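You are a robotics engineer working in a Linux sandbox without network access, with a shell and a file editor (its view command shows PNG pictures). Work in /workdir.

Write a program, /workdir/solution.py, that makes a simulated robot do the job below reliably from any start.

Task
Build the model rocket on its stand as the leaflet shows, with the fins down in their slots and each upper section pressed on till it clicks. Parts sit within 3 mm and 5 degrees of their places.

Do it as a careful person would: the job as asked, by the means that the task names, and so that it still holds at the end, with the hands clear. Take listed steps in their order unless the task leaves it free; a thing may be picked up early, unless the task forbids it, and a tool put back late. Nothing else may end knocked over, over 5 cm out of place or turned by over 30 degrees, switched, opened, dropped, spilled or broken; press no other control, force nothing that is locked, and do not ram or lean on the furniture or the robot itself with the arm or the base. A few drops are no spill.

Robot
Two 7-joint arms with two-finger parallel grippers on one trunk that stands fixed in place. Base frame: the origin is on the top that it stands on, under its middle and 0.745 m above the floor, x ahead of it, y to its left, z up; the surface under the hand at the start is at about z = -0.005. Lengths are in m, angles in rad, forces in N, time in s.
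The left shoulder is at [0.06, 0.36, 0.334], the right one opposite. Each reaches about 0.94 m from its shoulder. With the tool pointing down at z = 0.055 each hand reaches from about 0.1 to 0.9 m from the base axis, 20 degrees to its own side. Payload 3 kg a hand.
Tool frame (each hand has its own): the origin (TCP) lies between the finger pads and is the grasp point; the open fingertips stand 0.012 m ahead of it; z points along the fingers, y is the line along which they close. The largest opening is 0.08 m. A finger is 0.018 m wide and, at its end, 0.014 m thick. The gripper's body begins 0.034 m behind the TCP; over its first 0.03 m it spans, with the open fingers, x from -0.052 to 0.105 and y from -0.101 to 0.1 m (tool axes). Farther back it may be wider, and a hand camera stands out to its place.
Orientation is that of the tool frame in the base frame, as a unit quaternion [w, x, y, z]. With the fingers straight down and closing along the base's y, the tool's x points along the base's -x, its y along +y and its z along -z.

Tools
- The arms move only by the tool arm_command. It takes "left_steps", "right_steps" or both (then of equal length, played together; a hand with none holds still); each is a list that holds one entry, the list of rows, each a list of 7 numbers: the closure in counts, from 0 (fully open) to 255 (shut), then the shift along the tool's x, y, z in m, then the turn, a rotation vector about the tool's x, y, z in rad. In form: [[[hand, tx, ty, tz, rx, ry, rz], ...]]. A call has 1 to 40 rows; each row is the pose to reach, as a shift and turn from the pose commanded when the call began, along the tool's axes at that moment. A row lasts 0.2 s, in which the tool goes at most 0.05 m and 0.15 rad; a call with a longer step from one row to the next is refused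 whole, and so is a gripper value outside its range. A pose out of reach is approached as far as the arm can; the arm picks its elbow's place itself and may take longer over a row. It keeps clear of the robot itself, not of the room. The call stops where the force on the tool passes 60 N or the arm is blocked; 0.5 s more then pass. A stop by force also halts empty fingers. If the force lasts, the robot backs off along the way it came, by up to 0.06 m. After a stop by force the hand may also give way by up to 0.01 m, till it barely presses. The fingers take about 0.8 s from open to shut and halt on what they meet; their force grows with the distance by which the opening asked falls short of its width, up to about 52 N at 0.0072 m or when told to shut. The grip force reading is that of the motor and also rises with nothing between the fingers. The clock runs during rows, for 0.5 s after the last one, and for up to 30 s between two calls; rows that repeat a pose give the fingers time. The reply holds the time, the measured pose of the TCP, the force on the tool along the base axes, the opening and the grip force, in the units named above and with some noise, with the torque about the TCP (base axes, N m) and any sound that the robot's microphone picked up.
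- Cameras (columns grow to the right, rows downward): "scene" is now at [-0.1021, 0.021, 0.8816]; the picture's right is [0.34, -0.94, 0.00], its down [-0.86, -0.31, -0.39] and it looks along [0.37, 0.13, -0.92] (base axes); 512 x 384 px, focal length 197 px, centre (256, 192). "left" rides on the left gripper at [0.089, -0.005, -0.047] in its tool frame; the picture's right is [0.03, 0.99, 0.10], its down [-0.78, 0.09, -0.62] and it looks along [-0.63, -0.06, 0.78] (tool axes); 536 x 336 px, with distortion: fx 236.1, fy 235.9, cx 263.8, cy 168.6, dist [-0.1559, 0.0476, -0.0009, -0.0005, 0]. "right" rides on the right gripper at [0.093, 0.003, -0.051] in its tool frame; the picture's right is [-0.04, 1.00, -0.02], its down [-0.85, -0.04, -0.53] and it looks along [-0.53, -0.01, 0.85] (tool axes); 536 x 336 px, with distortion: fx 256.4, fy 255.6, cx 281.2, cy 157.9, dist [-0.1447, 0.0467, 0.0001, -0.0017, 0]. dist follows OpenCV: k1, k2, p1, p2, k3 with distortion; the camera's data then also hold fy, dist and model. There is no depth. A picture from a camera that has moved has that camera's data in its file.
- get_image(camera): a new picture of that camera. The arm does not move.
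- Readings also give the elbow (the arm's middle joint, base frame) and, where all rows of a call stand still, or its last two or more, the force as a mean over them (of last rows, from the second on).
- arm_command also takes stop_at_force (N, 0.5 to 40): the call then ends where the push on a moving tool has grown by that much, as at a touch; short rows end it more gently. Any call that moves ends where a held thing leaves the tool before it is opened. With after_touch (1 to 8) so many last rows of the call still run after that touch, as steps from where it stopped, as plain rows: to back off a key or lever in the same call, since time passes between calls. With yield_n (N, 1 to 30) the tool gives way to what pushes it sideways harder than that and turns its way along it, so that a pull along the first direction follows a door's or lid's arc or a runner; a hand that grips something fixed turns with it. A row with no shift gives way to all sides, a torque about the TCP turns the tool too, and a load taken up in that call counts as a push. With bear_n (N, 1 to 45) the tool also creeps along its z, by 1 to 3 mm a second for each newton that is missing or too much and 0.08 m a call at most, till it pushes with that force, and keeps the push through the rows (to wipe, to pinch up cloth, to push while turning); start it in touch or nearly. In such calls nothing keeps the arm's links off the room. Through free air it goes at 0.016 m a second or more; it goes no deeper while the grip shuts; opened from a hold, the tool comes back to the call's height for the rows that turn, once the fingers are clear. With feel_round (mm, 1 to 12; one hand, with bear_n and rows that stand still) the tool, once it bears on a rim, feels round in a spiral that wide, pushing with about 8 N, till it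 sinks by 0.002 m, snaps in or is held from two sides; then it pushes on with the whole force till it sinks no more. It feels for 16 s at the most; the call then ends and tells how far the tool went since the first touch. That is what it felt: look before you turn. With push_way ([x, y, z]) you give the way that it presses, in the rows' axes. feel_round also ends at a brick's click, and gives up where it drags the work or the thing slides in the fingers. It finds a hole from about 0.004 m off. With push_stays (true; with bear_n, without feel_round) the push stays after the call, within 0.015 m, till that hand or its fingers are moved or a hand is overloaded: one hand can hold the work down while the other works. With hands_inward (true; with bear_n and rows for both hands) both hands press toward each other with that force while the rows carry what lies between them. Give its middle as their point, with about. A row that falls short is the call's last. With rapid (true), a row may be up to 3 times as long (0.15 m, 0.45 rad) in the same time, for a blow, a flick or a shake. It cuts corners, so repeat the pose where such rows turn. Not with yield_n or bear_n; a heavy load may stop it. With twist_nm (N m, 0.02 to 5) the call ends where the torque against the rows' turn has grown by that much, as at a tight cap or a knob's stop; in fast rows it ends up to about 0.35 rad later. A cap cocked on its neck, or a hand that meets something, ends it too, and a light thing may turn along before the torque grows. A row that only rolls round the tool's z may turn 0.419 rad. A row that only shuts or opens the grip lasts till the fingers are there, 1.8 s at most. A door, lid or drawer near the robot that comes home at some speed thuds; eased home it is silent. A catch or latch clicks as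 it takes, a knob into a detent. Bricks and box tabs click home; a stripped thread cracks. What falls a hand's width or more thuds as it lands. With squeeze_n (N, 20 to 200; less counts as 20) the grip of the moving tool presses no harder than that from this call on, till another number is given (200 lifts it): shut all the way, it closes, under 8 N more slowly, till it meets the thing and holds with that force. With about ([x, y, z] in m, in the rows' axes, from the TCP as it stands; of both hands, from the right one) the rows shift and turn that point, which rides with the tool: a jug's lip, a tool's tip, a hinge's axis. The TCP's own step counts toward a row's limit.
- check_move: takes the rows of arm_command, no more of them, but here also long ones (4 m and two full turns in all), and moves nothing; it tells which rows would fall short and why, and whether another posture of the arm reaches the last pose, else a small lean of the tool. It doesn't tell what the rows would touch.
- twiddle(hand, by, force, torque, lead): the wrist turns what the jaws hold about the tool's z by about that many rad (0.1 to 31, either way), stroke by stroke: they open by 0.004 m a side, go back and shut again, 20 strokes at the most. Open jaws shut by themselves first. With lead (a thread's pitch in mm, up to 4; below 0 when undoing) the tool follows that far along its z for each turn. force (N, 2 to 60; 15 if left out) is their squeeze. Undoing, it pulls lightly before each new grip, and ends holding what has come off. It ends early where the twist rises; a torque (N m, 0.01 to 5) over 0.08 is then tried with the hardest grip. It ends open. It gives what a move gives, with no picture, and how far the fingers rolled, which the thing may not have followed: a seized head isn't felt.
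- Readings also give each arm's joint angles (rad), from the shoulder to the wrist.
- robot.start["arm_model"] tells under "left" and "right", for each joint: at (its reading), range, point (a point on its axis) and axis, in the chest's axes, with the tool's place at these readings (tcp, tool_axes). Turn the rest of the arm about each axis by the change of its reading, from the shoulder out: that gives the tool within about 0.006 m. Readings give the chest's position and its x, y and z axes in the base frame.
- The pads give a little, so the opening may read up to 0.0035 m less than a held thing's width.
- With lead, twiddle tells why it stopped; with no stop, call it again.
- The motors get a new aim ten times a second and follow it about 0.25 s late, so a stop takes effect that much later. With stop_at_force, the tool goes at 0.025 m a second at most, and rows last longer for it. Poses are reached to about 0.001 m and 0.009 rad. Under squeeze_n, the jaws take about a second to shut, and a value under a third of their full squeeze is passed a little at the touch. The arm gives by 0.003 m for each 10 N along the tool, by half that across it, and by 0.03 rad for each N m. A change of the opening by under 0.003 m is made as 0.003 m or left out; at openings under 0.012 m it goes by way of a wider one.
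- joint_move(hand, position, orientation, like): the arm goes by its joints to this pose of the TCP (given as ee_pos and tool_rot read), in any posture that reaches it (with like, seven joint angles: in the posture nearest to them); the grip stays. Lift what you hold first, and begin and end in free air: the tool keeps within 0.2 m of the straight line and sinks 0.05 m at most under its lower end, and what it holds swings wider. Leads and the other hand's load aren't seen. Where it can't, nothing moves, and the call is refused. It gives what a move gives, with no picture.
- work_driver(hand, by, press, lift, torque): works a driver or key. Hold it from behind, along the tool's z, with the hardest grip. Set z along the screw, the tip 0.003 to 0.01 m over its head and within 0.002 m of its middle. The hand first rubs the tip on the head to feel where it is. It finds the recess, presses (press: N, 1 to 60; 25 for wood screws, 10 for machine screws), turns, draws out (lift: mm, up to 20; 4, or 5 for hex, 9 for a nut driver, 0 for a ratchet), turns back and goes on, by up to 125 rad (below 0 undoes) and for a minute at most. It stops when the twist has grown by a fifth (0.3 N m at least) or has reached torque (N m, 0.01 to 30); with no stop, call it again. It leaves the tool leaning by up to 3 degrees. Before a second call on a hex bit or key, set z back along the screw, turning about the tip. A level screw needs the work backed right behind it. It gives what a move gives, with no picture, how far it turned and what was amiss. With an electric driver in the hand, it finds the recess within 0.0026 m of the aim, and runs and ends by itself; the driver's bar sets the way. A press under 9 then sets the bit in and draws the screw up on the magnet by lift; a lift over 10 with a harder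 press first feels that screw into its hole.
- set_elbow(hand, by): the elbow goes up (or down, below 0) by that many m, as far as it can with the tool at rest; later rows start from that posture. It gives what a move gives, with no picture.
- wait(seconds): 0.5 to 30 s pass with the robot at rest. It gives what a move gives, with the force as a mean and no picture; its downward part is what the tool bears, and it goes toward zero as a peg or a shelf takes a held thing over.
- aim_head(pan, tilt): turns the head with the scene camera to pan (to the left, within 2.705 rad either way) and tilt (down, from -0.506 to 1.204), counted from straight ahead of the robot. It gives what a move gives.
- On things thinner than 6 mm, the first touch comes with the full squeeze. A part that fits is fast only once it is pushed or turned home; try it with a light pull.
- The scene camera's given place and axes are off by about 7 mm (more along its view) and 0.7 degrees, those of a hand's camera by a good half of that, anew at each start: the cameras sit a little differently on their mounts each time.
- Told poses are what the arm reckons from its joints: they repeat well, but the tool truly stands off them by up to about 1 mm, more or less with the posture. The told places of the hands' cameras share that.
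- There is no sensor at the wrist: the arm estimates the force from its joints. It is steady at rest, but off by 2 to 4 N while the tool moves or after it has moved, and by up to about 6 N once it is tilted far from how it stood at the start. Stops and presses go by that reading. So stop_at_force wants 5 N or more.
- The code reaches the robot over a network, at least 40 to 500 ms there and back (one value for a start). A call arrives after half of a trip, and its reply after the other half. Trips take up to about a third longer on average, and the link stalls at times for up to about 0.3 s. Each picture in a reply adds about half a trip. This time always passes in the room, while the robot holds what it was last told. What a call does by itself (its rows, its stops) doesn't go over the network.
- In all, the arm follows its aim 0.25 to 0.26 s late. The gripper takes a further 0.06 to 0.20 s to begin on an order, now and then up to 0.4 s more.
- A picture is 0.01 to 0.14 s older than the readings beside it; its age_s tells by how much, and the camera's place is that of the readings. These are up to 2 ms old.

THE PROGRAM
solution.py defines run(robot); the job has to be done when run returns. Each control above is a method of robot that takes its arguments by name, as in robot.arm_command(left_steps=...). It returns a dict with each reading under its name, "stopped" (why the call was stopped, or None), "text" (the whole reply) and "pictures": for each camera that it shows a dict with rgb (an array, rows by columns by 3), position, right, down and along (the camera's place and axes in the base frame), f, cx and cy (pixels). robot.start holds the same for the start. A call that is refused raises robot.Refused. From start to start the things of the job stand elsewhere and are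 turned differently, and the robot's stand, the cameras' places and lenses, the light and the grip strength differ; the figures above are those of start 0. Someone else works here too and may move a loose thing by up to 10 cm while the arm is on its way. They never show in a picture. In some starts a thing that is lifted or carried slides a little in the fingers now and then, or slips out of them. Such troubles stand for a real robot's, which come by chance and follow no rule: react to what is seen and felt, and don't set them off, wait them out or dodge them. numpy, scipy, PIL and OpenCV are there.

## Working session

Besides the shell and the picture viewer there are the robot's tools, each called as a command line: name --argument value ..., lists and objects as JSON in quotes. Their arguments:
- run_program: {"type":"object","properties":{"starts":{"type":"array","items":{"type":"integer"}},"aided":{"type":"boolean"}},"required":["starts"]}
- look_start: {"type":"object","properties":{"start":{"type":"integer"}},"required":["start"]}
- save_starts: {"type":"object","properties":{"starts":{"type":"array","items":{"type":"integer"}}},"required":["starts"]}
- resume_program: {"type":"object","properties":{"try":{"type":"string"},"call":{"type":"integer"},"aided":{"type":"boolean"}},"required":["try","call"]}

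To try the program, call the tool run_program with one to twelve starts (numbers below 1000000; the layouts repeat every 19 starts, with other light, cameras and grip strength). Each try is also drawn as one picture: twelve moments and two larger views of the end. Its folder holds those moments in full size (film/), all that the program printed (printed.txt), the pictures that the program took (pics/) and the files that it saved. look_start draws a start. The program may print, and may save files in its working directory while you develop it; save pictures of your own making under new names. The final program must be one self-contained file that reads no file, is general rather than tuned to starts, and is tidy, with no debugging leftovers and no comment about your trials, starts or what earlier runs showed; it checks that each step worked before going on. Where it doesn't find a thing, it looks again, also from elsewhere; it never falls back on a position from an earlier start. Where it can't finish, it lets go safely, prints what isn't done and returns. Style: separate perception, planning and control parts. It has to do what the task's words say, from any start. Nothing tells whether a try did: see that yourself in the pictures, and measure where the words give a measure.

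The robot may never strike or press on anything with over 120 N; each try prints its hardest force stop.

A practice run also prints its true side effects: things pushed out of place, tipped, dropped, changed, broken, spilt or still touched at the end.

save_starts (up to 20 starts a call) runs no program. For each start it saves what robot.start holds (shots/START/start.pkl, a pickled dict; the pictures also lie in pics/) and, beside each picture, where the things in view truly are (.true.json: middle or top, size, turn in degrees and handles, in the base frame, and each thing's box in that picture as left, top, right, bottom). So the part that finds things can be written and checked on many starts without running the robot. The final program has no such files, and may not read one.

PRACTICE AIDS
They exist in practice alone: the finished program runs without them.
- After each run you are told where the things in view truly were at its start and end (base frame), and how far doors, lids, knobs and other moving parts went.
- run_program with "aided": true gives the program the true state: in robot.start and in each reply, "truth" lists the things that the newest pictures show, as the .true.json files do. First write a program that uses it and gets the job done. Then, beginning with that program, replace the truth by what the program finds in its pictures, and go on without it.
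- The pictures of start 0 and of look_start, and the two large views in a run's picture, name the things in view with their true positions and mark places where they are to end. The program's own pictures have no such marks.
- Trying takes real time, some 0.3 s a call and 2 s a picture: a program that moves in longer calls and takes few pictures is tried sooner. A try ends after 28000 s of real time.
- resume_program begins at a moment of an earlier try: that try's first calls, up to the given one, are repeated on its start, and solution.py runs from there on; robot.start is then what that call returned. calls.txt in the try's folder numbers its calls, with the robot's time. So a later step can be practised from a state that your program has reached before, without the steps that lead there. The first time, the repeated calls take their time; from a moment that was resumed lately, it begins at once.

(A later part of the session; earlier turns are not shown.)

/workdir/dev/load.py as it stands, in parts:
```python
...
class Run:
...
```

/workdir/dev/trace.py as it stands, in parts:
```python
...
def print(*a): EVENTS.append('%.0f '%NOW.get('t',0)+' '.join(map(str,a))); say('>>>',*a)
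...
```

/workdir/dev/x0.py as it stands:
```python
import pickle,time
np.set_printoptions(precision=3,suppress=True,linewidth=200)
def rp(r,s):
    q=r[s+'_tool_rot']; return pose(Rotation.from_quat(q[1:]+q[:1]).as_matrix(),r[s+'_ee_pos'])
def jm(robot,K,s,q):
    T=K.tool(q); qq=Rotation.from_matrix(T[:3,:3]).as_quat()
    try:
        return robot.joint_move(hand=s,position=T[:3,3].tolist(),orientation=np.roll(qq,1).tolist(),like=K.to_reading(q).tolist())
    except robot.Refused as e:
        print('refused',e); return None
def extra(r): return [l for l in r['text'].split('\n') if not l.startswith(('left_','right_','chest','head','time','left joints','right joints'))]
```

```bash
cd /workdir && cat src/26_scene.py src/64_body.py
```

```text
# ======================================================================================
# PERCEPTION: what is known of the table
# ======================================================================================

FINS = ("fin 1", "fin 2", "fin 3")
PARTS = {CAN.name: CAN, **dict.fromkeys(FINS, FIN), TUBE.name: TUBE, BAY.name: BAY, CONE.name: CONE}
KIT = {HOLDER.name: HOLDER, STAND.name: STAND, **PARTS}


def swivelled(thing, angles):
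    """The thing, turned by each angle about the upright through its middle."""
    return [thing.at(T) for T in shift(thing.middle) @ turn("z", angles) @ shift(-thing.middle) @ thing.pose]


def refound(thing, views, others):
    """A resting thing, refitted near its pose, or None; the farther off, the more clearly it has to show."""
    def fitted(guess):
        return fit(guess, views, [0.002, 0.002, 0.0012, 0.004, 0.004, 0.05, 0], others)

    def merit(guess):
        return clarity(guess, views, others) - min(norm((guess.pose - thing.pose)[:3, 3]) / 0.02, 0.22)

    guesses = swivelled(thing, [0] if all(m.stands_round for m in thing.members) else [0, -0.08, 0.08, -0.16, 0.16])
    far = slide(guesses, views, lattice([0.01, 0.01, 0.001], 0.001), others, 0.1)
    start = far if merit(fitted(far)) > merit(fitted(thing)) + 0.04 else thing
    found = fitted(start.at(aligned(start.pose, slots_matched(fitted(start), views, others).pose)))
    return found if merit(found) > 0.48 else None


class Scene:
    """The table's height, the kit's size, and each thing where it was last seen.

    A part that is built in is no thing of its own any more: it belongs to the stand."""

    def __init__(self, shoulders):
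        self.floor, self.size = -0.005, 1.0
        self.robot, self.leaflets, self.clutter = trunk(shoulders), [], []
        self.things, self.lost, self.built = {}, {}, []
        self.placed = None   # a part that was left in the rocket and is still to be checked

    @property
    def rocket(self):
        return self.things[STAND.name]

    @property
    def due(self):
        """The kind of part that goes in next."""
        return list(PARTS.values())[len(self.built)]

    @property
    def yard(self):
        """The rectangle that holds the kit."""
        points = [thing.middle[:2] for thing in {**self.lost, **self.things}.values()] or [(-1, 0)]
        return np.array([np.min(points, 0), np.max(points, 0)])

    def others(self, *names):
        return self.robot + self.leaflets + [t for name, t in self.things.items() if name not in names]

    def loose(self, kind):
        """The names of the parts of that kind that are not in the rocket yet."""
        return [name for name in PARTS if PARTS[name] is kind and name not in self.built]

    def open_to(self, point, eye):
        """Whether neither the robot nor a leaflet stands between the point and the eye."""
        return not any(thing.kind.shape.hides(thing.local(point[None]), thing.local(eye), 0.004)[0]
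                       for thing in self.robot + self.leaflets)

    def base(self, kind, views=()):
        """The member of the rocket that takes a part of that kind; it has some play, which views settle."""
        members = self.rocket.members
        base = next(member for member in members if member.kind is JOINTS[kind].base)
        others = self.others(STAND.name) + [member for member in members if member is not base]
        return fit(base, views, [0.001, 0.001, 0.0007, 0.004, 0.004, 0.03, 0], others) if views else base

    def seats(self, kind, base=None):
        """The free places in the rocket for a part of that kind."""
        joint = JOINTS[kind]
        top = (base or self.base(kind)).place(0, 0, joint.seat[2] + joint.depth)
        top = frame(UP, top[:3, 0], top[:3, 3])
        down = shift(mm([joint.seat[0], 0, -joint.depth]) * self.size)
        seats = top @ turn("z", np.arange(3 if kind is FIN else 1) * THIRD) @ down
        taken = [member.pose for member in self.rocket.members if member.kind is kind]
        return np.array([T for T in seats if all(T[:3, 0] @ fin[:3, 0] < 0.5 for fin in taken)])

    def seat(self, kind, like, base=None):
        """The free place for a part of that kind that is most like the pose."""
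        seat = max(self.seats(kind, base), key=lambda T: T[:3, 0] @ like[:3, 0])
        return seat if kind is FIN else aligned(seat, like)

    def note(self, name, thing):
        """Notes where a thing is. The part that is due may be at its place in the rocket, or on its way down."""
        self.things[name] = thing
        self.lost.pop(name, None)
        if STAND.name in self.things and thing.kind is self.due:
            offset = (thing.pose - self.seat(thing.kind, thing.pose))[:3, 3]
            if norm(offset[:2]) < 0.008 and -0.01 < offset[2] < JOINTS[thing.kind].depth * MM + 0.03:
                self.placed = name

    def build_in(self, name):
        part = self.things.pop(name)
        self.things[STAND.name] = self.rocket.joined(part.at(self.seat(part.kind, part.pose)))
        self.built.append(name)
        self.placed = None

    def lose(self, name):
        """Notes that a thing is not where it was. The holder and the fins in it go together."""
        holder = self.things.get(HOLDER.name)
        rack = [member for member in (HOLDER.name, *FINS) if holder and member in self.things
                and (abs(holder.local(self.things[member].middle)) < [0.06, 0.016, 0.035]).all()]
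        for member in rack if name in rack else [name]:
            self.lost[member] = self.things.pop(member)
        self.placed = None if name == self.placed else self.placed

    def recheck(self, views, area):
        """Refits the things within the area; returns the names of those that have clearly gone."""
        known = list(self.things)
        for name in known:
            thing = self.things.get(name)
            if thing and name != self.placed and inside(area, thing.middle):
                if points_shown(thing, views, self.others(name)) > 250 and not self.track(name, views):
                    self.lose(name)
        return [name for name in known if name not in self.things]

    def track(self, name, views):
        """Refits a resting thing near its known pose; False if the views do not show it there."""
        thing = self.things[name]
        if name == STAND.name:
            thing = thing.at(frame(UP, thing.pose[:3, 0], (*thing.pose[:2, 3], self.floor)))
        found = refound(thing, views, self.others(name))
        self.things[name] = found or thing
        return found is not None

    def gauge(self, views):
        """Takes the kit's size and the table's height from close views of the bare stand."""
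        stand, others = self.rocket, self.others(STAND.name)
        sized = [Thing(STAND, stand.pose, stand.size + change) for change in np.arange(-3, 4) * 0.012]
        stand = slide(sized, views, lattice([0.005] * 3, 0.001), others)
        stand = self.things[STAND.name] = fit(stand, views, [0.003, 0.003, 0.003, 0, 0, 0, 0.02], others)
        for name, thing in self.things.items():
            if thing is not stand:
                sized = Thing(thing.kind, thing.pose, thing.size if thing.kind is HOLDER else stand.size)
                offset = np.r_[(thing.middle - sized.middle)[:2], stand.pose[2, 3] - self.floor]
                self.things[name] = sized.at(shift(offset) @ thing.pose)
        self.floor, self.size = stand.pose[2, 3], stand.size

    def survey(self, views, names, area=WORK_AREA):
        """Adds what the views show, within the area, of those of the named things that are missing."""
        order = (HOLDER.name, STAND.name, *FINS, TUBE.name, CONE.name, BAY.name, CAN.name)
        for name in sorted(order, key=lambda name: name in FINS and name in self.lost):
            wanted = name in names or name == HOLDER.name and set(names) & set(FINS)
            thing = wanted and name not in self.things and self.seek(name, views, area)
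            if thing:
                if name == STAND.name and name not in self.lost:
                    self.floor, self.size = thing.pose[2, 3], thing.size
                self.note(name, thing)
                self.clutter = [lump for lump in self.clutter if norm(lump.middle - thing.middle) > thing.reach]

    def seek(self, name, views, area):
        kind, others, former = KIT[name], self.others(), self.lost.get(name)
        if kind is FIN and HOLDER.name in self.things:
            fin = fin_in_holder(self.things[HOLDER.name], self.size, views, others)
            if fin or not former:
                return fin
        if former and name in PARTS and area is not WORK_AREA:
            may_sit = kind is self.due and STAND.name in self.things and inside(area, self.rocket.middle)
            return (find_fallen(kind, self.size, self.floor, views, others, area)
                    or may_sit and self.on_rocket(name, views))
        if former:
            return (name not in PARTS and refound(former, views, others)
                    or find(former.kind, former.size, self.floor, views, others, area))
        gauged = STAND.name in self.things and kind is not HOLDER
        return find(kind, self.size, self.floor, views, others, area, (0.001, 0) if gauged else (0.004, 0.04))

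    def on_rocket(self, name, views):
        """The part as it sits at or over a free place in the rocket, or None."""
        kind, best, best_merit = PARTS[name], None, 0.7
        others = self.others(name, STAND.name) + (self.rocket.members if kind is FIN else [])
        depth = JOINTS[kind].depth * MM * self.size
        for seat in self.seats(kind, self.base(kind, views)):
            part = Thing(kind, raised(seat, depth / 2 - 0.0025), self.size)
            part = slide([part], views, lattice([0.001, 0.001, depth / 2], 0.001), others)
            part = slots_matched(slide([part], views, lattice([0.0014] * 3, 0.0007), others), views, others)
            over_seat = shift((seat - part.pose)[:3, 3] * [1, 1, 0]) @ part.pose
            part = fit(part, views, [0.0003, 0.0003, 0.004, 0.01, 0.01, 0.03, 0], others, over_seat, over_seat)
            merit = clarity(part, views, others) if kind is CAN else likeness(part, views, others, 100)
            if merit > best_merit:
                best, best_merit = part, merit
        return best


# ======================================================================================
# CONTROL: getting about and looking round
# ======================================================================================

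class Body:
    """Both arms. One works while the other is parked."""

    def __init__(self, robot):
        readings = dict(robot.start)
        self.arms = {side: Arm(robot, side, readings) for side in SIDES}
        self.scene = Scene([arm.kin.shoulder for arm in self.arms.values()])
        self.planner = Planner(self.scene, {side: arm.kin for side, arm in self.arms.items()})

    @property
    def lookers(self):
        """The arms that may go and look: while a hand holds a part, only that one."""
        return [arm for arm in self.arms.values() if arm.load] or list(self.arms.values())

    def space(self, arm, opening=None):
        mate, load = self.arms[other(arm.side)], arm.load and arm.load.seen
        return self.planner.space(arm.side, opening or arm.width, None, load, arm_obstacle(mate.kin, mate.q))

    def parked(self, arm):
        return norm((arm.tool - arm.kin.tool(self.planner.parking(arm.side)))[:3, 3]) < 0.02

    def park(self, arm):
        if not self.parked(arm):
            self.steer(arm, self.planner.parking(arm.side))

    def travel(self, arm, goal):
        self.park(self.arms[other(arm.side)])
        self.steer(arm, goal)

    def route(self, arm, goal, seed):
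        """A way to the posture through the most cautious space that has one, or None."""
        plain, ends = self.space(arm), np.array([arm.q, goal])
        spaces = [self.planner.wary(plain)]
        if arm.load:
            spaces = [self.planner.fenced(space, ends) for space in spaces + [plain]]
        ways = (Router(space, *ends, seed).find(100) for space in spaces if space.clearance(ends).min() > 0.004)
        return next(filter(None, ways), None) or Router(plain, *ends, seed).find(400)

    def steer(self, arm, goal):
        """Brings the arm to a posture through free space, with a new way whenever it strays."""
        longest = 4.0
        for attempt in range(6):
            way = self.route(arm, goal, attempt)
            if way is None:
                break
            for q in [q for a, b in zip(way, way[1:]) for q in hops(arm.kin, a, b, longest)]:
                length = abs(arm.q - q).max()
                if not arm.hop(q) or abs(arm.q - q).max() > 0.4:
                    longest = max(0.6 * length, 0.2)
                    break
            if abs(arm.aim - arm.kin.tool(goal)).max() < MM:
                return
        raise Trouble(f"the {arm.side} arm finds no way")

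    def free_run(self, arm, way):
        """Poses along a straight way from the hand, and their postures, as far as that gets no tighter."""
        space = self.space(arm)
        tools = np.array(between(arm.aim, shift(way) @ arm.aim, 0.015, 1))
        postures = space.run(arm.q, tools, min(space.clearance(arm.q[None])[0] - MM, 2 * MM), 0.05)
        return tools[:len(postures)], postures

    def draw_back(self, arm):
        """Moves a hand that is close to something back along its fingers."""
        tools = self.free_run(arm, -STAND_OFF * arm.aim[:3, 2])[0]
        if len(tools) and self.space(arm).clearance(arm.q[None])[0] < Router.ROOM:
            arm.move(tools[-1], speed=0.06)

    def rise(self, arm):
        """Lifts the hand out of the room that the rocket may take, if it can."""
        tools, postures = self.free_run(arm, 0.27 * UP)
        clear = self.planner.wary(self.space(arm)).clearance(np.vstack([arm.q, postures])) > 0.008
        if clear.argmax() > 0 and arm.reaches(tools[clear.argmax() - 1]):
            arm.move(tools[clear.argmax() - 1], speed=0.2)

    def ranked(self, arm, postures):
        """The free ones of the postures as (cost, arm, posture); the nearer and freer, the cheaper."""
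        room = self.space(arm, not arm.load and arm.FULL_OPENING).clearance(postures)
        costs = norm(postures - arm.q) + 2 * self.parked(arm) + 10 * shortfall(room, 0.04)
        costs += 4 * shortfall(arm.kin.slack(postures), 0.6) + 0.3 * np.sum(postures[:, [2, 4]] ** 2, 1)
        return [(costs[i], arm, postures[i]) for i in np.flatnonzero(room > 0.015)]

    def look_from(self, choices):
        """A view from one of the cheapest of the ranked postures, in a list; empty if none is reached."""
        for _, arm, q in sorted(choices, key=lambda choice: choice[0])[:15:5]:
            try:
                self.travel(arm, q)
                arm.grip(0.0 if arm.load else arm.FULL_OPENING)
                return [self.look(arm)]
            except Dropped:
                raise
            except Trouble as trouble:
                print(f"Trying another viewpoint: {trouble}.")
        return []

    def look(self, arm):
        """A view from the arm's camera. A held part is refitted in it, and hides what is behind."""
        view, load = arm.look(), arm.load
        if load:
            load.seen, slid = GripFit(load.taken, view, self.scene.others()).solve()
            load.taken = load.seen if slid else load.taken
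            view.screens.append(load.seen.at(view.tool @ load.seen.pose))
        return view

    def look_at(self, target, distance, count=3, suits=lambda way: True, earlier=()):
        """Up to that many views of the target, from other sides than each other and the earlier ones."""
        views = []

        def fresh(way):
            return suits(way) and all(angle_between(way, view.eye - target) > 0.65 for view in (*earlier, *views))

        for far in (1, 1, 1, 1.3, 1.6, 2)[3 - count:]:
            if len(views) < count:
                views += self.look_from([choice for arm in self.lookers for choice in self.ranked(
                    arm, self.planner.lookouts(arm.side, arm.mount, target, distance * far, fresh, arm.load))])
        return views

    def overview(self, arm):
        """Views of the arm's half of the table from high above."""
        return [view for postures in self.planner.survey_postures(arm.side, arm.mount)
                for view in self.look_from(self.ranked(arm, postures))]

    def explore(self):
        """Calibrates the hands' cameras and finds the kit and what stands round it."""
        scene, views = self.scene, {}
        for side, arm in self.arms.items():
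            arm.move(raised(arm.aim, max(0.01, 0.47 - arm.aim[2, 3])), speed=0.2)
            views[side] = [arm.look()]
        for side, arm in self.arms.items():
            views[side] += self.overview(arm)
            arm.mount = calibrate_mount(views[side])
            for view in views[side]:
                view.place(view.tool @ arm.mount)
        views = sum(views.values(), [])
        scene.leaflets = find_leaflets(scene.floor, views)
        scene.survey(views, KIT)
        scene.clutter = find_clutter(scene.floor, views, scene.others())
        for _ in range(3):
            self.search(STAND.name)
            views = self.stereo_views(scene.rocket.middle)
            if views and scene.track(STAND.name, views):
                return scene.gauge(views) if len(views) > 1 else None
            scene.lose(STAND.name)
        raise Stuck("the stand cannot be made out")

    def stereo_views(self, target):
        """A view of the target and more from either side with the hand not turned: they give true sizes."""
        views = self.look_at(target, 0.19, 1)
        arm = min(self.arms.values(), key=self.parked)
        for tool in [view.tool @ shift(0, aside, 0) for view in views for aside in (0.09, -0.09)]:
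            views += self.look_from(self.ranked(arm, arm.kin.postures(tool[None], 60, 0.15)[0]))
        return views

    def search(self, name):
        """Looks for a missing thing: where it was last seen, then all over the table, then into its corners."""
        scene = self.scene
        hint = scene.lost.get(name) or name in FINS and scene.things.get(HOLDER.name)
        names = scene.loose(FIN) if name in FINS else [name]
        if name not in scene.things and hint:
            self.search_round(names, hint.middle)
        if name not in scene.things:
            scene.survey([view for arm in self.lookers for view in self.overview(arm)], names)
            if name in scene.things:
                scene.lose(name)
                self.search_round(names, scene.lost[name].middle)
        for spot in itertools.product((0.35, 0.1), (0, 0.2, -0.2, 0.5, -0.5)):
            if name not in scene.things:
                self.search_round(names, np.array(spot))
        if name not in scene.things:
            raise Stuck(f"{name} is nowhere to be seen")

    def search_round(self, names, spot):
        """Looks round a spot from three sides. The stand is so large that one may do."""
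        views, area = [], around(spot, 0.2)
        for count in (1, 2) if STAND.name in names else (3,):
            views += self.look_at(np.r_[spot[:2], self.scene.floor + 0.02], 0.33, count, earlier=views)
            if views:
                self.scene.survey(views, names + self.scene.recheck(views, area), area)
            if all(name in self.scene.things for name in names):
                return
```

```bash
cd /workdir && cat src/24_fit.py src/21_models.py dev/load.py dev/trace.py
```

```text
# ======================================================================================
# PERCEPTION: fitting a thing to pictures
# ======================================================================================

def traces(thing, views, others=(), most=1000):
    """The thing's traces in those views that show enough of it past the other things."""
    found = [Trace(view, thing, others, most) for view in views]
    return [trace for trace in found if len(trace.points) >= 15]


def edge_support(found, offsets=np.zeros((1, 3))):
    """How well the traces lie on edges, from 0 to 1, for each shift of the thing."""
    if not found:
        return np.zeros(len(offsets))
    return np.average([trace.support(offsets) for trace in found], 0, [len(t.points) for t in found])


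def slide(guesses, views, offsets, others=(), toll=0.03):
    """The guess, shifted by one of the offsets, whose edges the views bear out best.

    The longest shift is taken only where it gains more support than the toll."""
    best, best_merit = guesses[0], -np.inf
    for guess in guesses:
        merit = edge_support(traces(guess, views, others, 200), offsets)
        merit = merit - toll * norm(offsets) / max(norm(offsets).max(), MM)
        if merit.max() > best_merit:
            best, best_merit = guess.at(shift(offsets[merit.argmax()]) @ guess.pose), merit.max()
    return best


def fit(thing, views, spread, others=(), about=None, expected=None, reaches=(4, 3, 2, 2)):
    """Draws the thing onto the edges near it.

    spread tells how far it may be off the expected pose: three shifts and three turns in the
    frame about (by default, the base's axes at its middle), and its size."""
    about = shift(thing.middle) if about is None else about
    expected = thing.pose if expected is None else expected
    spread = np.maximum(spread, 1e-6)
    view_spread = 0.25 * MM * min(1.0, np.ptp([view.eye for view in views], axis=0).max() / 0.2 + 0.1)

    def moved(x):
        step = x[:7] * spread
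        return Thing(thing.kind, about @ from_step(step) @ inv(about) @ expected, thing.size + step[6])

    def misses(x):
        T, slips = moved(x).scaled, x[7:].reshape(-1, 3) * view_spread
        return np.concatenate([t.misses(t.view.to_camera @ shift(slips[views.index(t.view)]) @ T)
                               for t in found])

    x = np.zeros(7 + 3 * len(views))
    x[:6] = to_step(inv(about) @ thing.pose @ inv(expected) @ about) / spread[:6]
    for reach in reaches:
        found = [trace.match(reach) for trace in traces(moved(x), views, others)]
        if found:
            weights = np.concatenate([t.weights * min(1, 0.15 / t.local[:, 2].mean()) for t in found])
            x = robust_solve(misses, weights, x, 0.4 * reach)
    return moved(x)


def slots_matched(thing, views, others=()):
    """The thing, turned about its axis so that the fin can's slots lie on the dark spots of its top, if they show."""
    can = next((member for member in thing.members[::-1] if member.kind is not FIN), thing)
    if can.kind is not CAN:
        return thing
    angles = np.arange(72) * np.pi / 36
    ring = apply(can.scaled, Turned.ring(13.6 * MM, CAN.shape.height, angles)[0])
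    wave, spread = 0j, 1e-9
    for view in views:
        shown = view.shows(ring, others)
        if shown.mean() > 0.45 and unit(view.eye - ring[0]) @ can.pose[:3, 2] > 0.4:
            light = np.log(pick(view.tones, view.project(ring[shown]))[:, 0] + 10)
            wave += np.mean((light.mean() - light) * np.exp(3j * angles[shown]))
            spread += light.std()
    angle = np.angle(wave) / 3
    return thing.at(thing.pose @ turn("z", angle)) if abs(wave) > 0.38 * spread and abs(angle) > 0.12 else thing


def outline_mask(thing, view):
    """The pixels that the thing covers."""
    shape, mask = thing.kind.shape, np.zeros(view.rgb.shape[:2], np.uint8)
    for faces in shape.prisms:
        corners = view.project(apply(thing.scaled, np.vstack(faces)))
        cv2.fillConvexPoly(mask, cv2.convexHull((corners * 8).astype(np.int32)), 1, shift=3)
    return mask > 0


class GripFit:
    """Finds how a part lies between the pads, from the hand's own view and its former pose in the tool frame."""

    def __init__(self, part, view, others):
        self.view, self.others, self.former = view, others, part.at(view.tool @ part.pose)
        self.shares = np.maximum(np.sum(Trace(view, self.former, others).normals ** 2, 0), 4)
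        self.area = max(outline_mask(self.former, view).sum(), 1)

    def edge_merit(self, part, offsets):
        """Support less the unlikeliness of the slide. The few edges across the picture count as much as the rest."""
        trace, tool = Trace(self.view, part, self.others), self.view.tool
        trace.stress = trace.normals ** 2 @ (50 / self.shares)
        slip = to_step(inv(tool) @ part.pose @ inv(self.former.pose) @ tool)
        surprise = (norm(offsets @ tool[:3, :3] + slip[:3]) / 0.005) ** 2 + (slip[4] / 0.14) ** 2
        return (trace.support(offsets) - 0.2) * min(trace.stress.sum() / 100, 1.2) - 0.012 * surprise

    def merit(self, part):
        merit = self.edge_merit(part, np.zeros((1, 3)))[0]
        if part.kind in (FIN, BAY, CONE):
            merit += np.sum(self.view.colours[part.kind.colour][outline_mask(part, self.view)] - 0.5) / self.area
        return merit

    def fitted(self, guess, shifts, tilt):
        return fit(guess, [self.view], [shifts, 0.0002, shifts, 0.003, tilt, 0.003, 0], self.others,
                   self.view.tool, self.former.pose, (3, 3, 2, 2))

    def solve(self):
        """The part in the tool frame, and whether it has slid."""
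        tool, former = self.view.tool, self.former
        offsets = lattice([0.014, 0, 0.014], 0.001) @ tool[:3, :3].T
        guesses = [former.at(T @ former.pose) for T in tool @ turn("y", np.arange(-12, 13) * 0.04) @ inv(tool)]
        guesses = [part.at(shift(offsets[self.edge_merit(part, offsets).argmax()]) @ part.pose) for part in guesses]
        far = max((self.fitted(part, 0.004, 0.1) for part in sorted(guesses, key=self.merit)[-4:]), key=self.merit)
        near = self.fitted(former, 0.0007, 0.01)
        slid = self.merit(far) > self.merit(near) + 0.09
        return former.at(inv(tool) @ (far if slid else near).pose), slid


# ======================================================================================
# PERCEPTION: the things of the job, in mm at their nominal size
# ======================================================================================

def mm(values):
    return np.array(values, float) * MM


def finger_shape(opening):
    outlines = ([(0, 12), (14, 12), (15, -6), (0, -6)],
                [(8, -6), (17, -6), (27, -24), (27, -36), (17, -36), (15, -20)])
    return Blocks([prism((mm(outline) + [opening / 2, 0]) * [sign, 1], 0, -9.5 * MM, 9.5 * MM)
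                   for outline in outlines for sign in (1, -1)], 1.0, [])


def pad_lines(opening):
    """The sharp borders of the finger pads that the hand's own camera sees."""
    lines = mm([((9, 9.3, -5.5), (9, 9.27, 7)), ((8, 7.8, -6), (-8, 7.8, -6)),
                ((7, 1, 11.15), (7, 7, 11.15)), ((-9, 1, -5.25), (-9, 7, -5.25))]) + [0, opening / 2, 0]
    return Blocks([], 0.6 * MM, np.vstack([lines, lines * [1, -1, 1]]))


def fin_shape():
    """A fin: the back of its bead lies along z, its lower edge along x. The bead's foot tapers."""
    plate = [(4.2, 0), (50.7, 0), (50.7, 15.8), (12.6, 40), (4.2, 40)]
    lines = [((x, -y, z), (x, y, z)) for x, y, z in (
        (1.2, 2.7, 0), (0, 3.9, 40), (50.7, 2, 0), (50.7, 2, 15.8))]
    for t, b, tip in ((2.07, 3.9, 2.7), (-2.07, -3.9, -2.7)):
        chain = [(x, t, z) for x, z in plate] + [(4.2, b, 40), (0, b, 40), (0, b, 3), (1.2, tip, 0)]
        lines += list(zip(chain, chain[1:])) + [((4.2, b, 3), (4.2, b, 40)), ((4.2, b, 3), (4.2, t, 1))]
    bead = box(*mm([(0, 4.2), (-3.9, 3.9), (3, 40)]))
    blade = prism(mm(plate + [(1.2, 40), (1.2, 0)]), 1, *mm([-2.07, 2.07]))
    return Blocks([bead, blade], 1.2 * MM, mm(lines))


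def turned(side, rings, bore=(0, 0)):
    return Turned(mm(side), mm(rings), mm(bore))


def lying(height, tilt):
    return shift(0, 0, height * MM) @ turn("y", np.radians(tilt))


def holder_shape():
    """The fin holder: a bar along x, cut by three slots."""
    blocks = [box(*mm([ends, (-17, 17), (0, 17.4)]))
              for ends in ((-70, -52.4), (-47.6, -2.4), (2.4, 47.6), (52.4, 70))]
    return Blocks([box(*mm([(-70, 70), (-17, 17), (0, 17.4)]))], 3 * MM,
                  [line for _, top in blocks for line in loop_lines(top)])


def easel_shape():
    """A leaflet: a board that leans back over its base plate, the front edge on -y."""
    board = [(-210, -96, 2), (210, -96, 2), (210, 57, 265), (-210, 57, 265)]
    plate = [(210, -96, 2), (210, 96, 2), (-210, 96, 2), (-210, -96, 2)]
    prisms = [prism(mm([(-96, 2), (-92, 0), (60, 263), (57, 265)]), 0, -0.21, 0.21),
              prism(mm([(-92, 0), (94, 0), (22, 195)]), 0, -0.15, 0.15),
              box((-0.21, 0.21), (-0.096, 0.096), (0, 0.002))]
    return Blocks(prisms, 12 * MM, mm(loop_lines(board) + loop_lines(plate)[:3]))


@dataclasses.dataclass(eq=False)
class Kind:
    """A kind of thing.

    clarity is the share of its edges that show from afar. It has its colour at the spots; those
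    of a turned shape turn to face the camera. girth bounds the radius of the coloured patch round
    the first spot. rests are the poses in which it can lie on a table, the usual one first."""

    name: str
    shape: object
    clarity: float = 1.0
    colour: str = None
    spots: np.ndarray = None
    girth: tuple = None
    rests: tuple = (np.eye(4),)


def on_axis(*heights):
    return mm([(0, 0, z) for z in heights])


STAND = Kind("stand", turned(
    [(60.2, 0), (60.2, 14.9), (12.8, 14.91), (12.8, 30.9), (6.9, 30.91), (6.9, 70.1), (5.6, 71.9)],
    [(60.2, 2.2), (60.2, 14.9), (12.8, 15.8), (13, 30.9), (6.9, 30.9), (6.9, 70.1), (5.6, 71.9)]), 0.6)
CAN = Kind("fin can", SlottedCan(*mm([21, 46.8, 18, 58.9, 7.2, 11.1, 16, 4.25, 2.4, 6])),
           0.52, "black", mm([(0, 0, 20), (20, 0, 10), (20, 0, 30), (0, 0, 58)]), (4, 32),
           (np.eye(4), lying(21, 90)))
FIN = Kind("fin", fin_shape(), 0.6, "red",
           mm([(17, 0, 17), (3, 0, 35), (3, 0, 20), (15, 0, 30), (40, 0, 15)]),
           (5, 22), (np.eye(4), *shift(0, 0, 3.9 * MM) @ turn("y", 0.04) @ turn("x", [np.pi / 2, -np.pi / 2])))
TUBE = Kind("body tube", turned(
    [(21.15, 0), (21.15, 85), (16.4, 85.01), (16.4, 96.8)],
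    [(21.15, z) for z in (0, 58.2, 67.9, 71.2, 74, 85)] + [(18.5, 0), (16.4, 85), (16.4, 96.8)], (18.4, 14)),
    0.58, "red", mm([(21, 0, 63), (18, 10, 63), (18, -10, 63)]), (1.5, 11), (lying(21, 90), np.eye(4)))
BAY = Kind("payload bay", turned(
    [(20.6, 0), (21, 0.4), (21, 22.8), (16, 42.9), (16, 50.6), (13, 50.61), (13, 60.4)],
    [(21, 0.4), (16.9, 0), (16, 50.6), (13, 50.6), (13, 60.4)], (16.9, 14)),
    0.55, "blue", on_axis(22, 5, 35, 45, 55), (10, 30), (lying(24, 100), lying(21, 90), np.eye(4)))
CONE = Kind("nose cone", turned(
    [(15.95, 0), (15.95, 19), (15.4, 27), (13.7, 38), (11.5, 48), (8.5, 57), (5.3, 62.5), (2, 65.5)],
    [(15.9, 0), (13.6, 0)], (13.6, 12)),
    0.75, "red", on_axis(20, 4, 32, 45, 57), (9, 24), (lying(16.3, 94), np.eye(4)))
HOLDER = Kind("fin holder", holder_shape(), 0.6, "wood",
              mm([(25, 0, 16)] + [(x, y, 16) for x in (-63, -25, 25, 63) for y in (-9, 9)]), (7, 28))
LEAFLET = Kind("leaflet", easel_shape(), 0.6)


@dataclasses.dataclass
class Joint:
    """A part slides down onto its base by depth, till its origin is at seat; both are in mm."""

    base: Kind
    seat: tuple
    depth: float
    clicks: bool = False


JOINTS = {CAN: Joint(STAND, (0, 0, 31), 41),
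          FIN: Joint(CAN, (11.48, 0, 5.5), 53.4),
          TUBE: Joint(CAN, (0, 0, 46.8), 12.1, True),
          BAY: Joint(TUBE, (0, 0, 85), 12, True),
          CONE: Joint(BAY, (0, 0, 50.7), 10, True)}


@dataclasses.dataclass(eq=False)
class Thing:
    """A thing of some kind at a pose; size is its ratio to the nominal size."""

    kind: Kind
    pose: np.ndarray
    size: float = 1.0

    def scaled(self):
        return self.pose @ np.diag([self.size] * 3 + [1])

    @property
    def corners(self):
        return apply(self.scaled, self.kind.shape.corners)

    def middle(self):
        corners = self.kind.shape.corners
        return apply(self.scaled, (corners.min(0) + corners.max(0)) / 2)

    def reach(self):
        """The radius of a ball round the middle that holds the thing."""
        return norm(np.ptp(self.kind.shape.corners, axis=0)) * self.size / 2

    @property
    def stands_round(self):
        return isinstance(self.kind.shape, Turned) and abs(self.pose[2, 2]) > 0.7

    def members(self):
        """The things that it is made of, each at its own pose."""
        if not isinstance(self.kind.shape, Assembly):
            return [self]
        return [self.at(self.pose @ resized(member.pose, self.size), member.kind)
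                for member in self.kind.shape.members]

    def local(self, points):
        """The points in the frame of the thing's nominal shape."""
        return apply(inv(self.pose), points) / self.size

    def at(self, T, kind=None):
        return Thing(kind or self.kind, T, self.size)

    def joined(self, part):
        """The thing with the part fixed to it."""
        members = [Thing(t.kind, resized(inv(self.pose) @ t.pose, 1 / self.size)) for t in self.members + [part]]
        return self.at(self.pose, dataclasses.replace(self.kind, shape=Assembly(members), clarity=0.55))

    def place(self, *nominal_mm):
        """The pose of a point of the thing, given in mm at the nominal size."""
        return self.pose @ shift(mm(nominal_mm) * self.size)


@functools.lru_cache(maxsize=None)
def fingers(opening_mm):
    return Kind("fingers", finger_shape(opening_mm * MM))


def trunk(shoulders):
    """The robot's mast and the feet of its arms, as things that hide the table."""
    foot = Kind("robot", Blocks([box((-.16, .1), (-.097, .097), (-.01, 0)),
                                 box((-.13, .06), (-.06, .06), (0, .14)),
                                 box((-.05, .05), (-.05, .05), (0, .39))], 1.0, []))
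    mast = Kind("robot", Blocks([prism([0.05 * heading(i * np.pi / 4)[:2] for i in range(8)], 2, -.01, .05),
                                 box((-.145, .065), (-.027, .027), (.05, .1)),
                                 prism([(-.03, .1), (.02, .1), (-.14, .85), (-.19, .85)], 1, -.02, .02)], 1.0, []))
    return [Thing(mast, np.eye(4))] + [Thing(foot, shift(x, y, 0)) for x, y, _ in shoulders]


import sys,glob,pickle,time,os
for f in sorted(glob.glob('/workdir/src/*.py')): exec(compile(open(f).read(),f,'exec'))
exec(open('/workdir/dev/x0.py').read())
SETS=sorted(glob.glob('/workdir/runs/00[79]_*/data.pkl'))
def tile(view,pts,centre,w,out=400,gamma=0.8,cols=None):
    c=np.round(centre); im=cv2.getRectSubPix(view.rgb,(w|1,w|1),(float(c[0]),float(c[1]))); k=out/(w|1)
    im=cv2.resize(im,(out,out),interpolation=cv2.INTER_CUBIC); im=(255*(im/255)**gamma).astype(np.uint8)
    for i,p in enumerate(pts):
        v=(p-c+(w|1)/2)*k
        if 0<=v[0]<out-1 and 0<=v[1]<out-1: im[int(v[1]-.5):int(v[1]-.5)+2,int(v[0]-.5):int(v[0]-.5)+2]=(0,255,0) if cols is None else cols[i]
    return im
def sheet(tiles,n,name='/workdir/v/a.png'):
    tiles=list(tiles)
    while len(tiles)%n: tiles.append(tiles[0]*0)
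    cv2.imwrite(name,np.vstack([np.hstack(tiles[i:i+n]) for i in range(0,len(tiles),n)])[:,:,::-1])
def dataset(f,tags=None,own=False):
    st=int(f.split('start')[1].split('/')[0]); d=pickle.load(open(f,'rb')); cal=pickle.load(open('/workdir/dev/cal.pkl','rb'))[st]; V=[]
    for e in d:
        if e['side']=='scene': v=View(e['pic'])
        else: v=View(e['pic'],rp(e['read'],e['side']),0.08); v.place(v.told@from_step(cal['cam'][e['side']]))
        v.tag=e['tag']; v.truth=e['truth']
        if tags is None or e['tag'] in tags: V.append(v)
    K=dict(stand=STAND,can=CAN,fin=FIN,tube=TUBE,bay=BAY,cone=CONE,holder=HOLDER)
    return st,V,[Thing(K[k],T@np.diag([1/norm(T[:3,0])]*3+[1]),norm(T[:3,0])) for k,T in cal['objs']],cal
KINDS={k.name:k for k in (STAND,CAN,FIN,TUBE,BAY,CONE,HOLDER,LEAFLET)}
def und(d):
    t=d and Thing(KINDS[d[0]],d[1],d[2])
    for k,T in d[3] if d and len(d)>3 else []: t=t.joined(Thing(KINDS[k],T,d[2]))
    return t
class Run:
    def __init__(R,name):
        R.name=name; f=open(f'/workdir/runs/{name}/log.pkl','rb'); R.d=pickle.load(f); R.old=isinstance(R.d,dict)
        if not R.old:
            f.seek(0); R.d=collections.defaultdict(list)
            try:
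                while True: k,e=pickle.load(f); R.d[k].append(e)
            except EOFError: pass
            for e in R.d['log']:
                for j,T in zip(e['views'],e.get('poses',[])): R.d['views'][j]['pose']=T
        R.log=R.d['log']
    def view(R,i):
        e=R.d['views'][i]; v=View(dict(e['pic'],rgb=cv2.imdecode(e['pic']['rgb'],1)),e['tool'],e['opening']); v.place(e['pose']); v.truth=e.get('truth'); return v
    def views(R,i):
        e=R.log[i]; V=[R.view(j) for j in e['views']]
        for v,s in zip(V,e['screens']): v.screens+=[und(t) for t in s]
        return V
    def scene(R,i):
        e=R.log[i]; S=Scene([(.06,.36,.334),(.06,-.36,.334)]); S.floor,S.size,S.built=e['floor'],e['size'],list(e['built'])
        S.things={n:und(t) for n,t in e['things'].items()}; S.leaflets=[und(t) for t in e['leaflets']]; S.lost={n:und(t) for n,t in e.get('lost',{}).items()}
        S.clutter=[Thing(Kind('clutter',Blocks([box(*zip(c.min(0),c.max(0)))],1.0,[])),T) for c,T in e.get('clutter',[])]
        if e['what'] in('track','gauge'): S.things[e['name']]=und(e['before'])
        if R.old and 'stand' in S.things:
            B,S.built=[n for n in S.built if n!='stand'],[]
            for n in B:
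                if n in S.things: S.build_in(n)
        return S
# development-only logging
import traceback
TILES=[]; EVENTS=[]; NOW={'t':0,'n':0,'log':0,'views':0,'sheets':0}
_print=print
def say(*a):
    with open('say.txt','a') as f: _print('%6.1f'%NOW.get('t',0),*a,file=f)
def print(*a): EVENTS.append('%.0f '%NOW.get('t',0)+' '.join(map(str,a))); say('>>>',*a)
def wrapm(cls,name):
    def deco(f):
        old=getattr(cls,name); setattr(cls,name,lambda self,*a,**k: f(old,self,*a,**k))
    return deco
def store(kind,item):
    with open('log.pkl','ab') as f: pickle.dump((kind,item),f)
def mmv(v): return (np.asarray(v)*1000).round(1).tolist()
def dump(t): return (t.kind.name,t.pose,t.size)+(([(m.kind.name,m.pose) for m in t.members[1:]],) if len(t.members)>1 else ())
def flush_tiles():
    if TILES: sheet(TILES,6,'fit%d.jpg'%NOW['sheets']); NOW['sheets']+=1; TILES.clear()
def addtile(th,views,others,label):
    for v in views[-1:]:
        p=Trace(v,th,others).pixels; c=v.project(th.corners).clip([0,0],v.size)
        im=tile(v,p[::2],(c.min(0)+c.max(0))/2,int(np.ptp(c,axis=0).max()+50),300,.7)
        cv2.putText(im,'%d %s'%(NOW['log'],label),(2,14),0,.45,(255,255,0),1); TILES.append(im)
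    if len(TILES)>=24: flush_tiles()
def record(what,scene,name,views,before,after,**more):
    store('log',dict(what=what,name=name,views=[v.number for v in views],screens=[[dump(t) for t in v.screens[1:]] for v in views],before=before and dump(before),after=after and dump(after),things={n:dump(t) for n,t in scene.things.items()},lost={n:dump(t) for n,t in scene.lost.items()},built=list(scene.built),floor=scene.floor,size=scene.size,leaflets=[dump(t) for t in scene.leaflets],clutter=[(t.kind.shape.corners,t.pose) for t in scene.clutter],t=NOW['t'],**more)); NOW['log']+=1
@wrapm(Body,'__init__')
def _(old,self,robot):
    old(self,robot); NOW['body']=self
@wrapm(Arm,'note')
def _(old,self,r):
    NOW['t']=r['time_s']; NOW['n']+=1; out=old(self,r)
    x=[l[:200] for l in extra(r) if 'changed by as much' not in l and 'stops so far' not in l and not l.startswith('truth')]
    if x: say('   reply',NOW['n'],x)
    if any('heard' in l and 'snap' not in l for l in x): EVENTS.append('%.0f %s'%(NOW['t'],[l for l in x if 'heard' in l]))
    return out
@wrapm(Arm,'reaches')
def _(old,self,*g):
    NOW['n']+=1; t=self.robot.check_move(**self.steps(g))['text']
    if 'fall short' in t: say('   check',t[:250])
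    return 'fall short' not in t
@wrapm(Arm,'hop')
def _(old,self,q):
    q0=self.q; jm=self.robot.joint_move
    class R:
        Refused=self.robot.Refused
        def joint_move(**k):
            try: return jm(**k)
            except R.Refused as e: say('   why',str(e)[:300]); raise
        wait=self.robot.wait
    robot,self.robot=self.robot,R
    try: out=old(self,q)
    finally: self.robot=robot
    store('hops',(self.side,q0,q,self.q,out,NOW['t'],NOW['body'].arms[other(self.side)].q))
    if not out: say('   REFUSED hop',self.side,self.q,q); EVENTS.append('%.0f refused'%NOW['t'])
    elif abs(self.q-q).max()>.3: say('   hop dev',self.side,self.q,q)
    return out
@wrapm(Arm,'look')
def _(old,self):
    real=self.robot; got={}
    class R:
        wait=real.wait
        def get_image(**k): got.update(real.get_image(**k)); NOW['n']+=1; return got
    self.robot=R
    try: v=old(self)
    finally: self.robot=real
    v.number=NOW['views']; NOW['views']+=1
    store('views',dict(pic=dict(v.picture,rgb=cv2.imencode('.png',v.rgb)[1]),tool=v.tool,pose=v.pose,opening=v.opening,truth=got.get('truth'),t=NOW['t'],side=self.side))
    for t in got.get('truth') or []:
        if t['name']=='rocket stand':
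            if 'stand' in NOW and norm(np.subtract(t['centre'],NOW['stand']))>.002: say('   TRUE stand moved',NOW['stand'],t['centre']); EVENTS.append('%.0f TRUE stand moved %s'%(NOW['t'],mmv(np.subtract(t['centre'],NOW['stand']))))
            NOW['stand']=t['centre']
    return v
@wrapm(Scene,'track')
def _(old,self,name,views):
    b=self.things[name]; out=old(self,name,views); a=self.things[name]; o=self.others(name)
    say('track',NOW['log'],name,out,mmv(a.middle-b.middle),np.degrees(to_step(a.pose@inv(b.pose))[3:]).round(1).tolist(),'clar %.2f'%clarity(a,views,o),'pts',[len(Trace(v,a,o).points) for v in views])
    addtile(a,views,o,'track '+name); record('track',self,name,views,b,a); return out
@wrapm(Scene,'gauge')
def _(old,self,views):
    b=(self.floor,self.size); t=self.things['stand']; old(self,views); say('gauge',np.round(b,4),'->','%.4f %.4f'%(self.floor,self.size),self.things['stand'].middle); record('gauge',self,'stand',views,t,self.things['stand'])
@wrapm(Scene,'survey')
def _(old,self,views,names,*a):
    b=set(self.things); record('survey',self,None,views,None,None,names=list(names),area=a,poses=[v.pose for v in views]); old(self,views,names,*a); say('survey',NOW['log']-1,len(views),{n:t.middle.round(3).tolist() for n,t in self.things.items() if n not in b},'missing',[n for n in names if n not in self.things])
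@wrapm(Scene,'on_rocket')
def _(old,self,name,views):
    out=old(self,name,views); o=self.others(name,'stand')
    say('on_rocket',NOW['log'],name,out and ('like %.2f'%likeness(out,views,o+self.rocket.members*(out.kind is FIN),100),mmv((out.pose-self.seat(out.kind,out.pose,self.base(out.kind,views)))[:3,3])))
    addtile(out if out else self.things[name],views,o,'seat '+name); record('on_rocket',self,name,views,None,out); return out
@wrapm(GripFit,'solve')
def _(old,self):
    a,slid=old(self); view=self.view; w=a.at(view.tool@a.pose); o=self.others; part=self.former.at(inv(view.tool)@self.former.pose)
    say('in_hand',NOW['log'],part.kind.name,'SLID' if slid else '',mmv((a.pose-part.pose)[:3,3]),np.degrees(to_step(a.pose@inv(part.pose))[3:]).round(1).tolist(),'clar %.2f'%clarity(w,[view],o),'w',view.opening)
    if slid: EVENTS.append('%.0f slid %s %s'%(NOW['t'],part.kind.name,mmv(to_step(a.pose@inv(part.pose))[[0,2,4]])))
    addtile(w,[view],o,'hand'); record('in_hand',NOW['body'].scene,part.kind.name,[view],part,a); return a,slid
@wrapm(Builder,'step')
def _(old,self,kind,*a):
    say('=== STEP call',NOW['n'],kind.name); return old(self,kind,*a)
@wrapm(Handler,'reach')
def _(old,self,name,s):
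    say('--- reach call',NOW['n'],name,s.side,'lean %.0f hold %.1f cost %.1f'%(np.degrees(np.arctan2(-s.hold.pose[0,2],-s.hold.pose[2,2])),s.hold.cost,s.cost),'edges' if s.hold.by_edges else ''); return old(self,name,s)
for _n in ('put_down','hand_over','push_home','turn_can','nudge'):
    @wrapm(Handler,_n)
    def _(old,self,*a):
        say('---',old.__name__,'call',NOW['n']); EVENTS.append('%.0f %s'%(NOW['t'],old.__name__)); return old(self,*a)
@wrapm(Joiner,'miss_in_touch')
def _(old,self):
    b=self.offset(self.arm.tool); m=old(self); NOW['pecks']=NOW.get('pecks',0)+1; say('  peck',mmv(b),'seen',mmv(self.offset(self.arm.tool)),'miss',mmv(m@self.mouth[:3,:3])); return m
@wrapm(Joiner,'enter')
def _(old,self):
    NOW['pecks']=0
    try: old(self); say('  entered',mmv(self.offset(self.arm.tool)@self.mouth[:3,:3]))
    finally: NOW.setdefault('P',[]).append(NOW['pecks'])
@wrapm(Joiner,'lower')
def _(old,self):
    old(self); say('  lowered',mmv(self.offset(self.arm.tool)+UP*self.depth))
@wrapm(Arm,'move')
def _(old,self,*g,**k):
    out=old(self,*g,**k)
    if not out and k.get('stop_at_force') not in (6,11): say('   stop',k,mmv((self.tool-g[-1])[:3,3]),self.force)
    return out
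_run=run
def run(robot):
    t=time.process_time()
    try: _run(robot)
    except Exception: EVENTS.append(traceback.format_exc()[-900:]); say(traceback.format_exc())
    flush_tiles()
    import resource
    _print('t %.0f cpu %.0f calls %d pics %d pecks %s mem %d'%(NOW['t'],time.process_time()-t,NOW['n'],NOW['views'],NOW.get('P'),resource.getrusage(0).ru_maxrss/1000)); _print('\n'.join(EVENTS[-30:]))
```

```bash
cd /workdir && grep -n "gauge\|on_rocket" runs/022_start34/say.txt | cut -c1-150 | head -24; echo; for r in runs/02[012]_*; do echo -n "$r: "; grep "on_rocket.*\(tube\|bay\|cone\)" $r/say.txt | sed 's/.*on_rocket [0-9]* \([a-z]* [a-z]*\).*, \(-\?[0-9.]*\)\])/\2/' | head -5 | cut -c1-12| tr '\n' ' '; echo; done
```

```text
3:  94.9 gauge [-0.007  1.065] -> -0.0064 1.0494 [ 0.12  -0.12   0.031]
33: 203.3 on_rocket 21 fin can ('like 1.11', [-0.0, -0.4, 1.0])
49: 255.0 on_rocket 31 fin 1 ('like 1.55', [-0.2, 0.1, 0.1])
65: 307.9 on_rocket 41 fin 2 ('like 1.57', [0.3, 0.0, 1.0])
81: 377.2 on_rocket 51 fin 3 ('like 1.43', [-0.0, -0.2, 0.4])
100: 450.7 on_rocket 62 body tube ('like 1.25', [0.3, 0.4, 3.2])
111: 509.7 on_rocket 66 body tube ('like 1.21', [-0.3, 0.6, 3.5])
122: 550.2 on_rocket 70 body tube ('like 1.20', [-0.3, 0.6, 3.3])
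133: 592.9 on_rocket 74 body tube ('like 1.21', [-0.3, 0.7, 3.2])
144: 635.5 on_rocket 78 body tube ('like 1.20', [-0.3, 0.6, 3.4])
155: 676.6 on_rocket 82 body tube ('like 1.17', [-0.2, 0.6, 3.2])
166: 720.3 on_rocket 86 body tube ('like 1.20', [-0.2, 0.6, 3.3])
177: 764.0 on_rocket 90 body tube ('like 1.21', [-0.3, 0.6, 3.3])
188: 809.7 on_rocket 94 body tube ('like 1.43', [0.7, -0.3, 3.3])
199: 855.4 on_rocket 98 body tube ('like 1.11', [-0.1, 0.7, 3.1])
210: 898.3 on_rocket 102 body tube ('like 1.38', [0.7, -0.4, 1.7])
242:1052.3 on_rocket 119 payload bay ('like 1.39', [0.3, -0.2, 2.1])

runs/020_start24: 
runs/020_start25: 
runs/020_start26: 
runs/020_start27: 
runs/021_start28: 
runs/021_start29: 
runs/021_start31: 0.2 0.0 0.1 
runs/021_start33: 0.2 0.0 
runs/022_start34: 3.2 3.5 3.3 3.2 3.4 
runs/022_start35: 2.3 1.1 -0.2 -0.1 
runs/022_start36: 0.9 1.3 1.7 
runs/022_start50: 0.6 0.2 0.2 
```

```bash
cd /workdir && export OMP_NUM_THREADS=1 OPENBLAS_NUM_THREADS=1 && cat > /tmp/a.py <<'E'
exec(open('/workdir/dev/load.py').read())
for f in sorted(glob.glob('runs/02*/log.pkl')+glob.glob('runs/01[89]*/log.pkl')):
    R=Run(f.split('/')[1]); tr={}
    for e in R.d['views']:
        for t in e['truth'] or []: tr.setdefault(t['name'],t)
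    s=tr['rocket stand']; e=R.log[-1]
    tube=[t for n,t in tr.items() if 'tube' in n][0]
    print(f.split('/')[1],'floor %.4f size %.4f'%(e['floor'],e['size']),'true floor %.4f'%(s['centre'][2]-s['size'][2]/2),s['size'],tube['size'],'size by stand %.3f tube %.3f'%(max(s['size'])/.1204,max(tube['size'])/.0968))
E
python3 /tmp/a.py
```

```text
018_start1 floor -0.0093 size 1.0450 true floor -0.0100 [0.126, 0.126, 0.076] [0.044, 0.044, 0.102] size by stand 1.047 tube 1.054
018_start11 floor -0.0073 size 0.9741 true floor -0.0070 [0.117, 0.117, 0.07] [0.041, 0.041, 0.095] size by stand 0.972 tube 0.981
018_start13 floor -0.0026 size 1.0190 true floor -0.0030 [0.123, 0.123, 0.074] [0.043, 0.043, 0.099] size by stand 1.022 tube 1.023
018_start6 floor -0.0026 size 0.9733 true floor -0.0035 [0.119, 0.119, 0.071] [0.042, 0.042, 0.096] size by stand 0.988 tube 0.992
019_start21 floor -0.0012 size 0.9536 true floor -0.0015 [0.115, 0.115, 0.069] [0.04, 0.04, 0.093] size by stand 0.955 tube 0.961
019_start22 floor -0.0088 size 1.0472 true floor -0.0090 [0.126, 0.126, 0.076] [0.044, 0.044, 0.102] size by stand 1.047 tube 1.054
019_start23 floor -0.0064 size 1.0147 true floor -0.0065 [0.122, 0.122, 0.073] [0.043, 0.043, 0.099] size by stand 1.013 tube 1.023
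019_start24 floor -0.0051 size 1.0289 true floor -0.0095 [0.118, 0.118, 0.071] [0.041, 0.041, 0.095] size by stand 0.980 tube 0.981
020_start24 floor -0.0082 size 0.9610 true floor -0.0095 [0.118, 0.118, 0.071] [0.041, 0.041, 0.095] size by stand 0.980 tube 0.981
020_start25 floor -0.0034 size 0.9850 true floor -0.0035 [0.119, 0.119, 0.071] [0.042, 0.042, 0.096] size by stand 0.988 tube 0.992
020_start26 floor -0.0054 size 1.0342 true floor -0.0065 [0.125, 0.125, 0.075] [0.044, 0.044, 0.101] size by stand 1.038 tube 1.043
020_start27 floor 0.0006 size 0.9884 true floor -0.0010 [0.119, 0.119, 0.072] [0.042, 0.042, 0.097] size by stand 0.988 tube 1.002
021_start28 floor -0.0074 size 0.9423 true floor -0.0080 [0.114, 0.114, 0.068] [0.04, 0.04, 0.092] size by stand 0.947 tube 0.950
021_start29 floor -0.0051 size 0.9853 true floor -0.0055 [0.118, 0.118, 0.071] [0.041, 0.041, 0.096] size by stand 0.980 tube 0.992
021_start31 floor -0.0060 size 1.0250 true floor -0.0070 [0.123, 0.123, 0.074] [0.043, 0.043, 0.099] size by stand 1.022 tube 1.023
021_start33 floor -0.0041 size 1.0606 true floor -0.0030 [0.127, 0.127, 0.076] [0.044, 0.044, 0.103] size by stand 1.055 tube 1.064
022_start34 floor -0.0064 size 1.0494 true floor -0.0075 [0.128, 0.128, 0.077] [0.045, 0.045, 0.104] size by stand 1.063 tube 1.074
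022_start35 floor -0.0094 size 0.9978 true floor -0.0100 [0.12, 0.12, 0.072] [0.042, 0.042, 0.097] size by stand 0.997 tube 1.002
022_start36 floor -0.0020 size 0.9624 true floor -0.0020 [0.116, 0.116, 0.07] [0.041, 0.041, 0.094] size by stand 0.963 tube 0.971
022_start50 floor -0.0062 size 1.0243 true floor -0.0070 [0.123, 0.123, 0.074] [0.043, 0.043, 0.099] size by stand 1.022 tube 1.023
```

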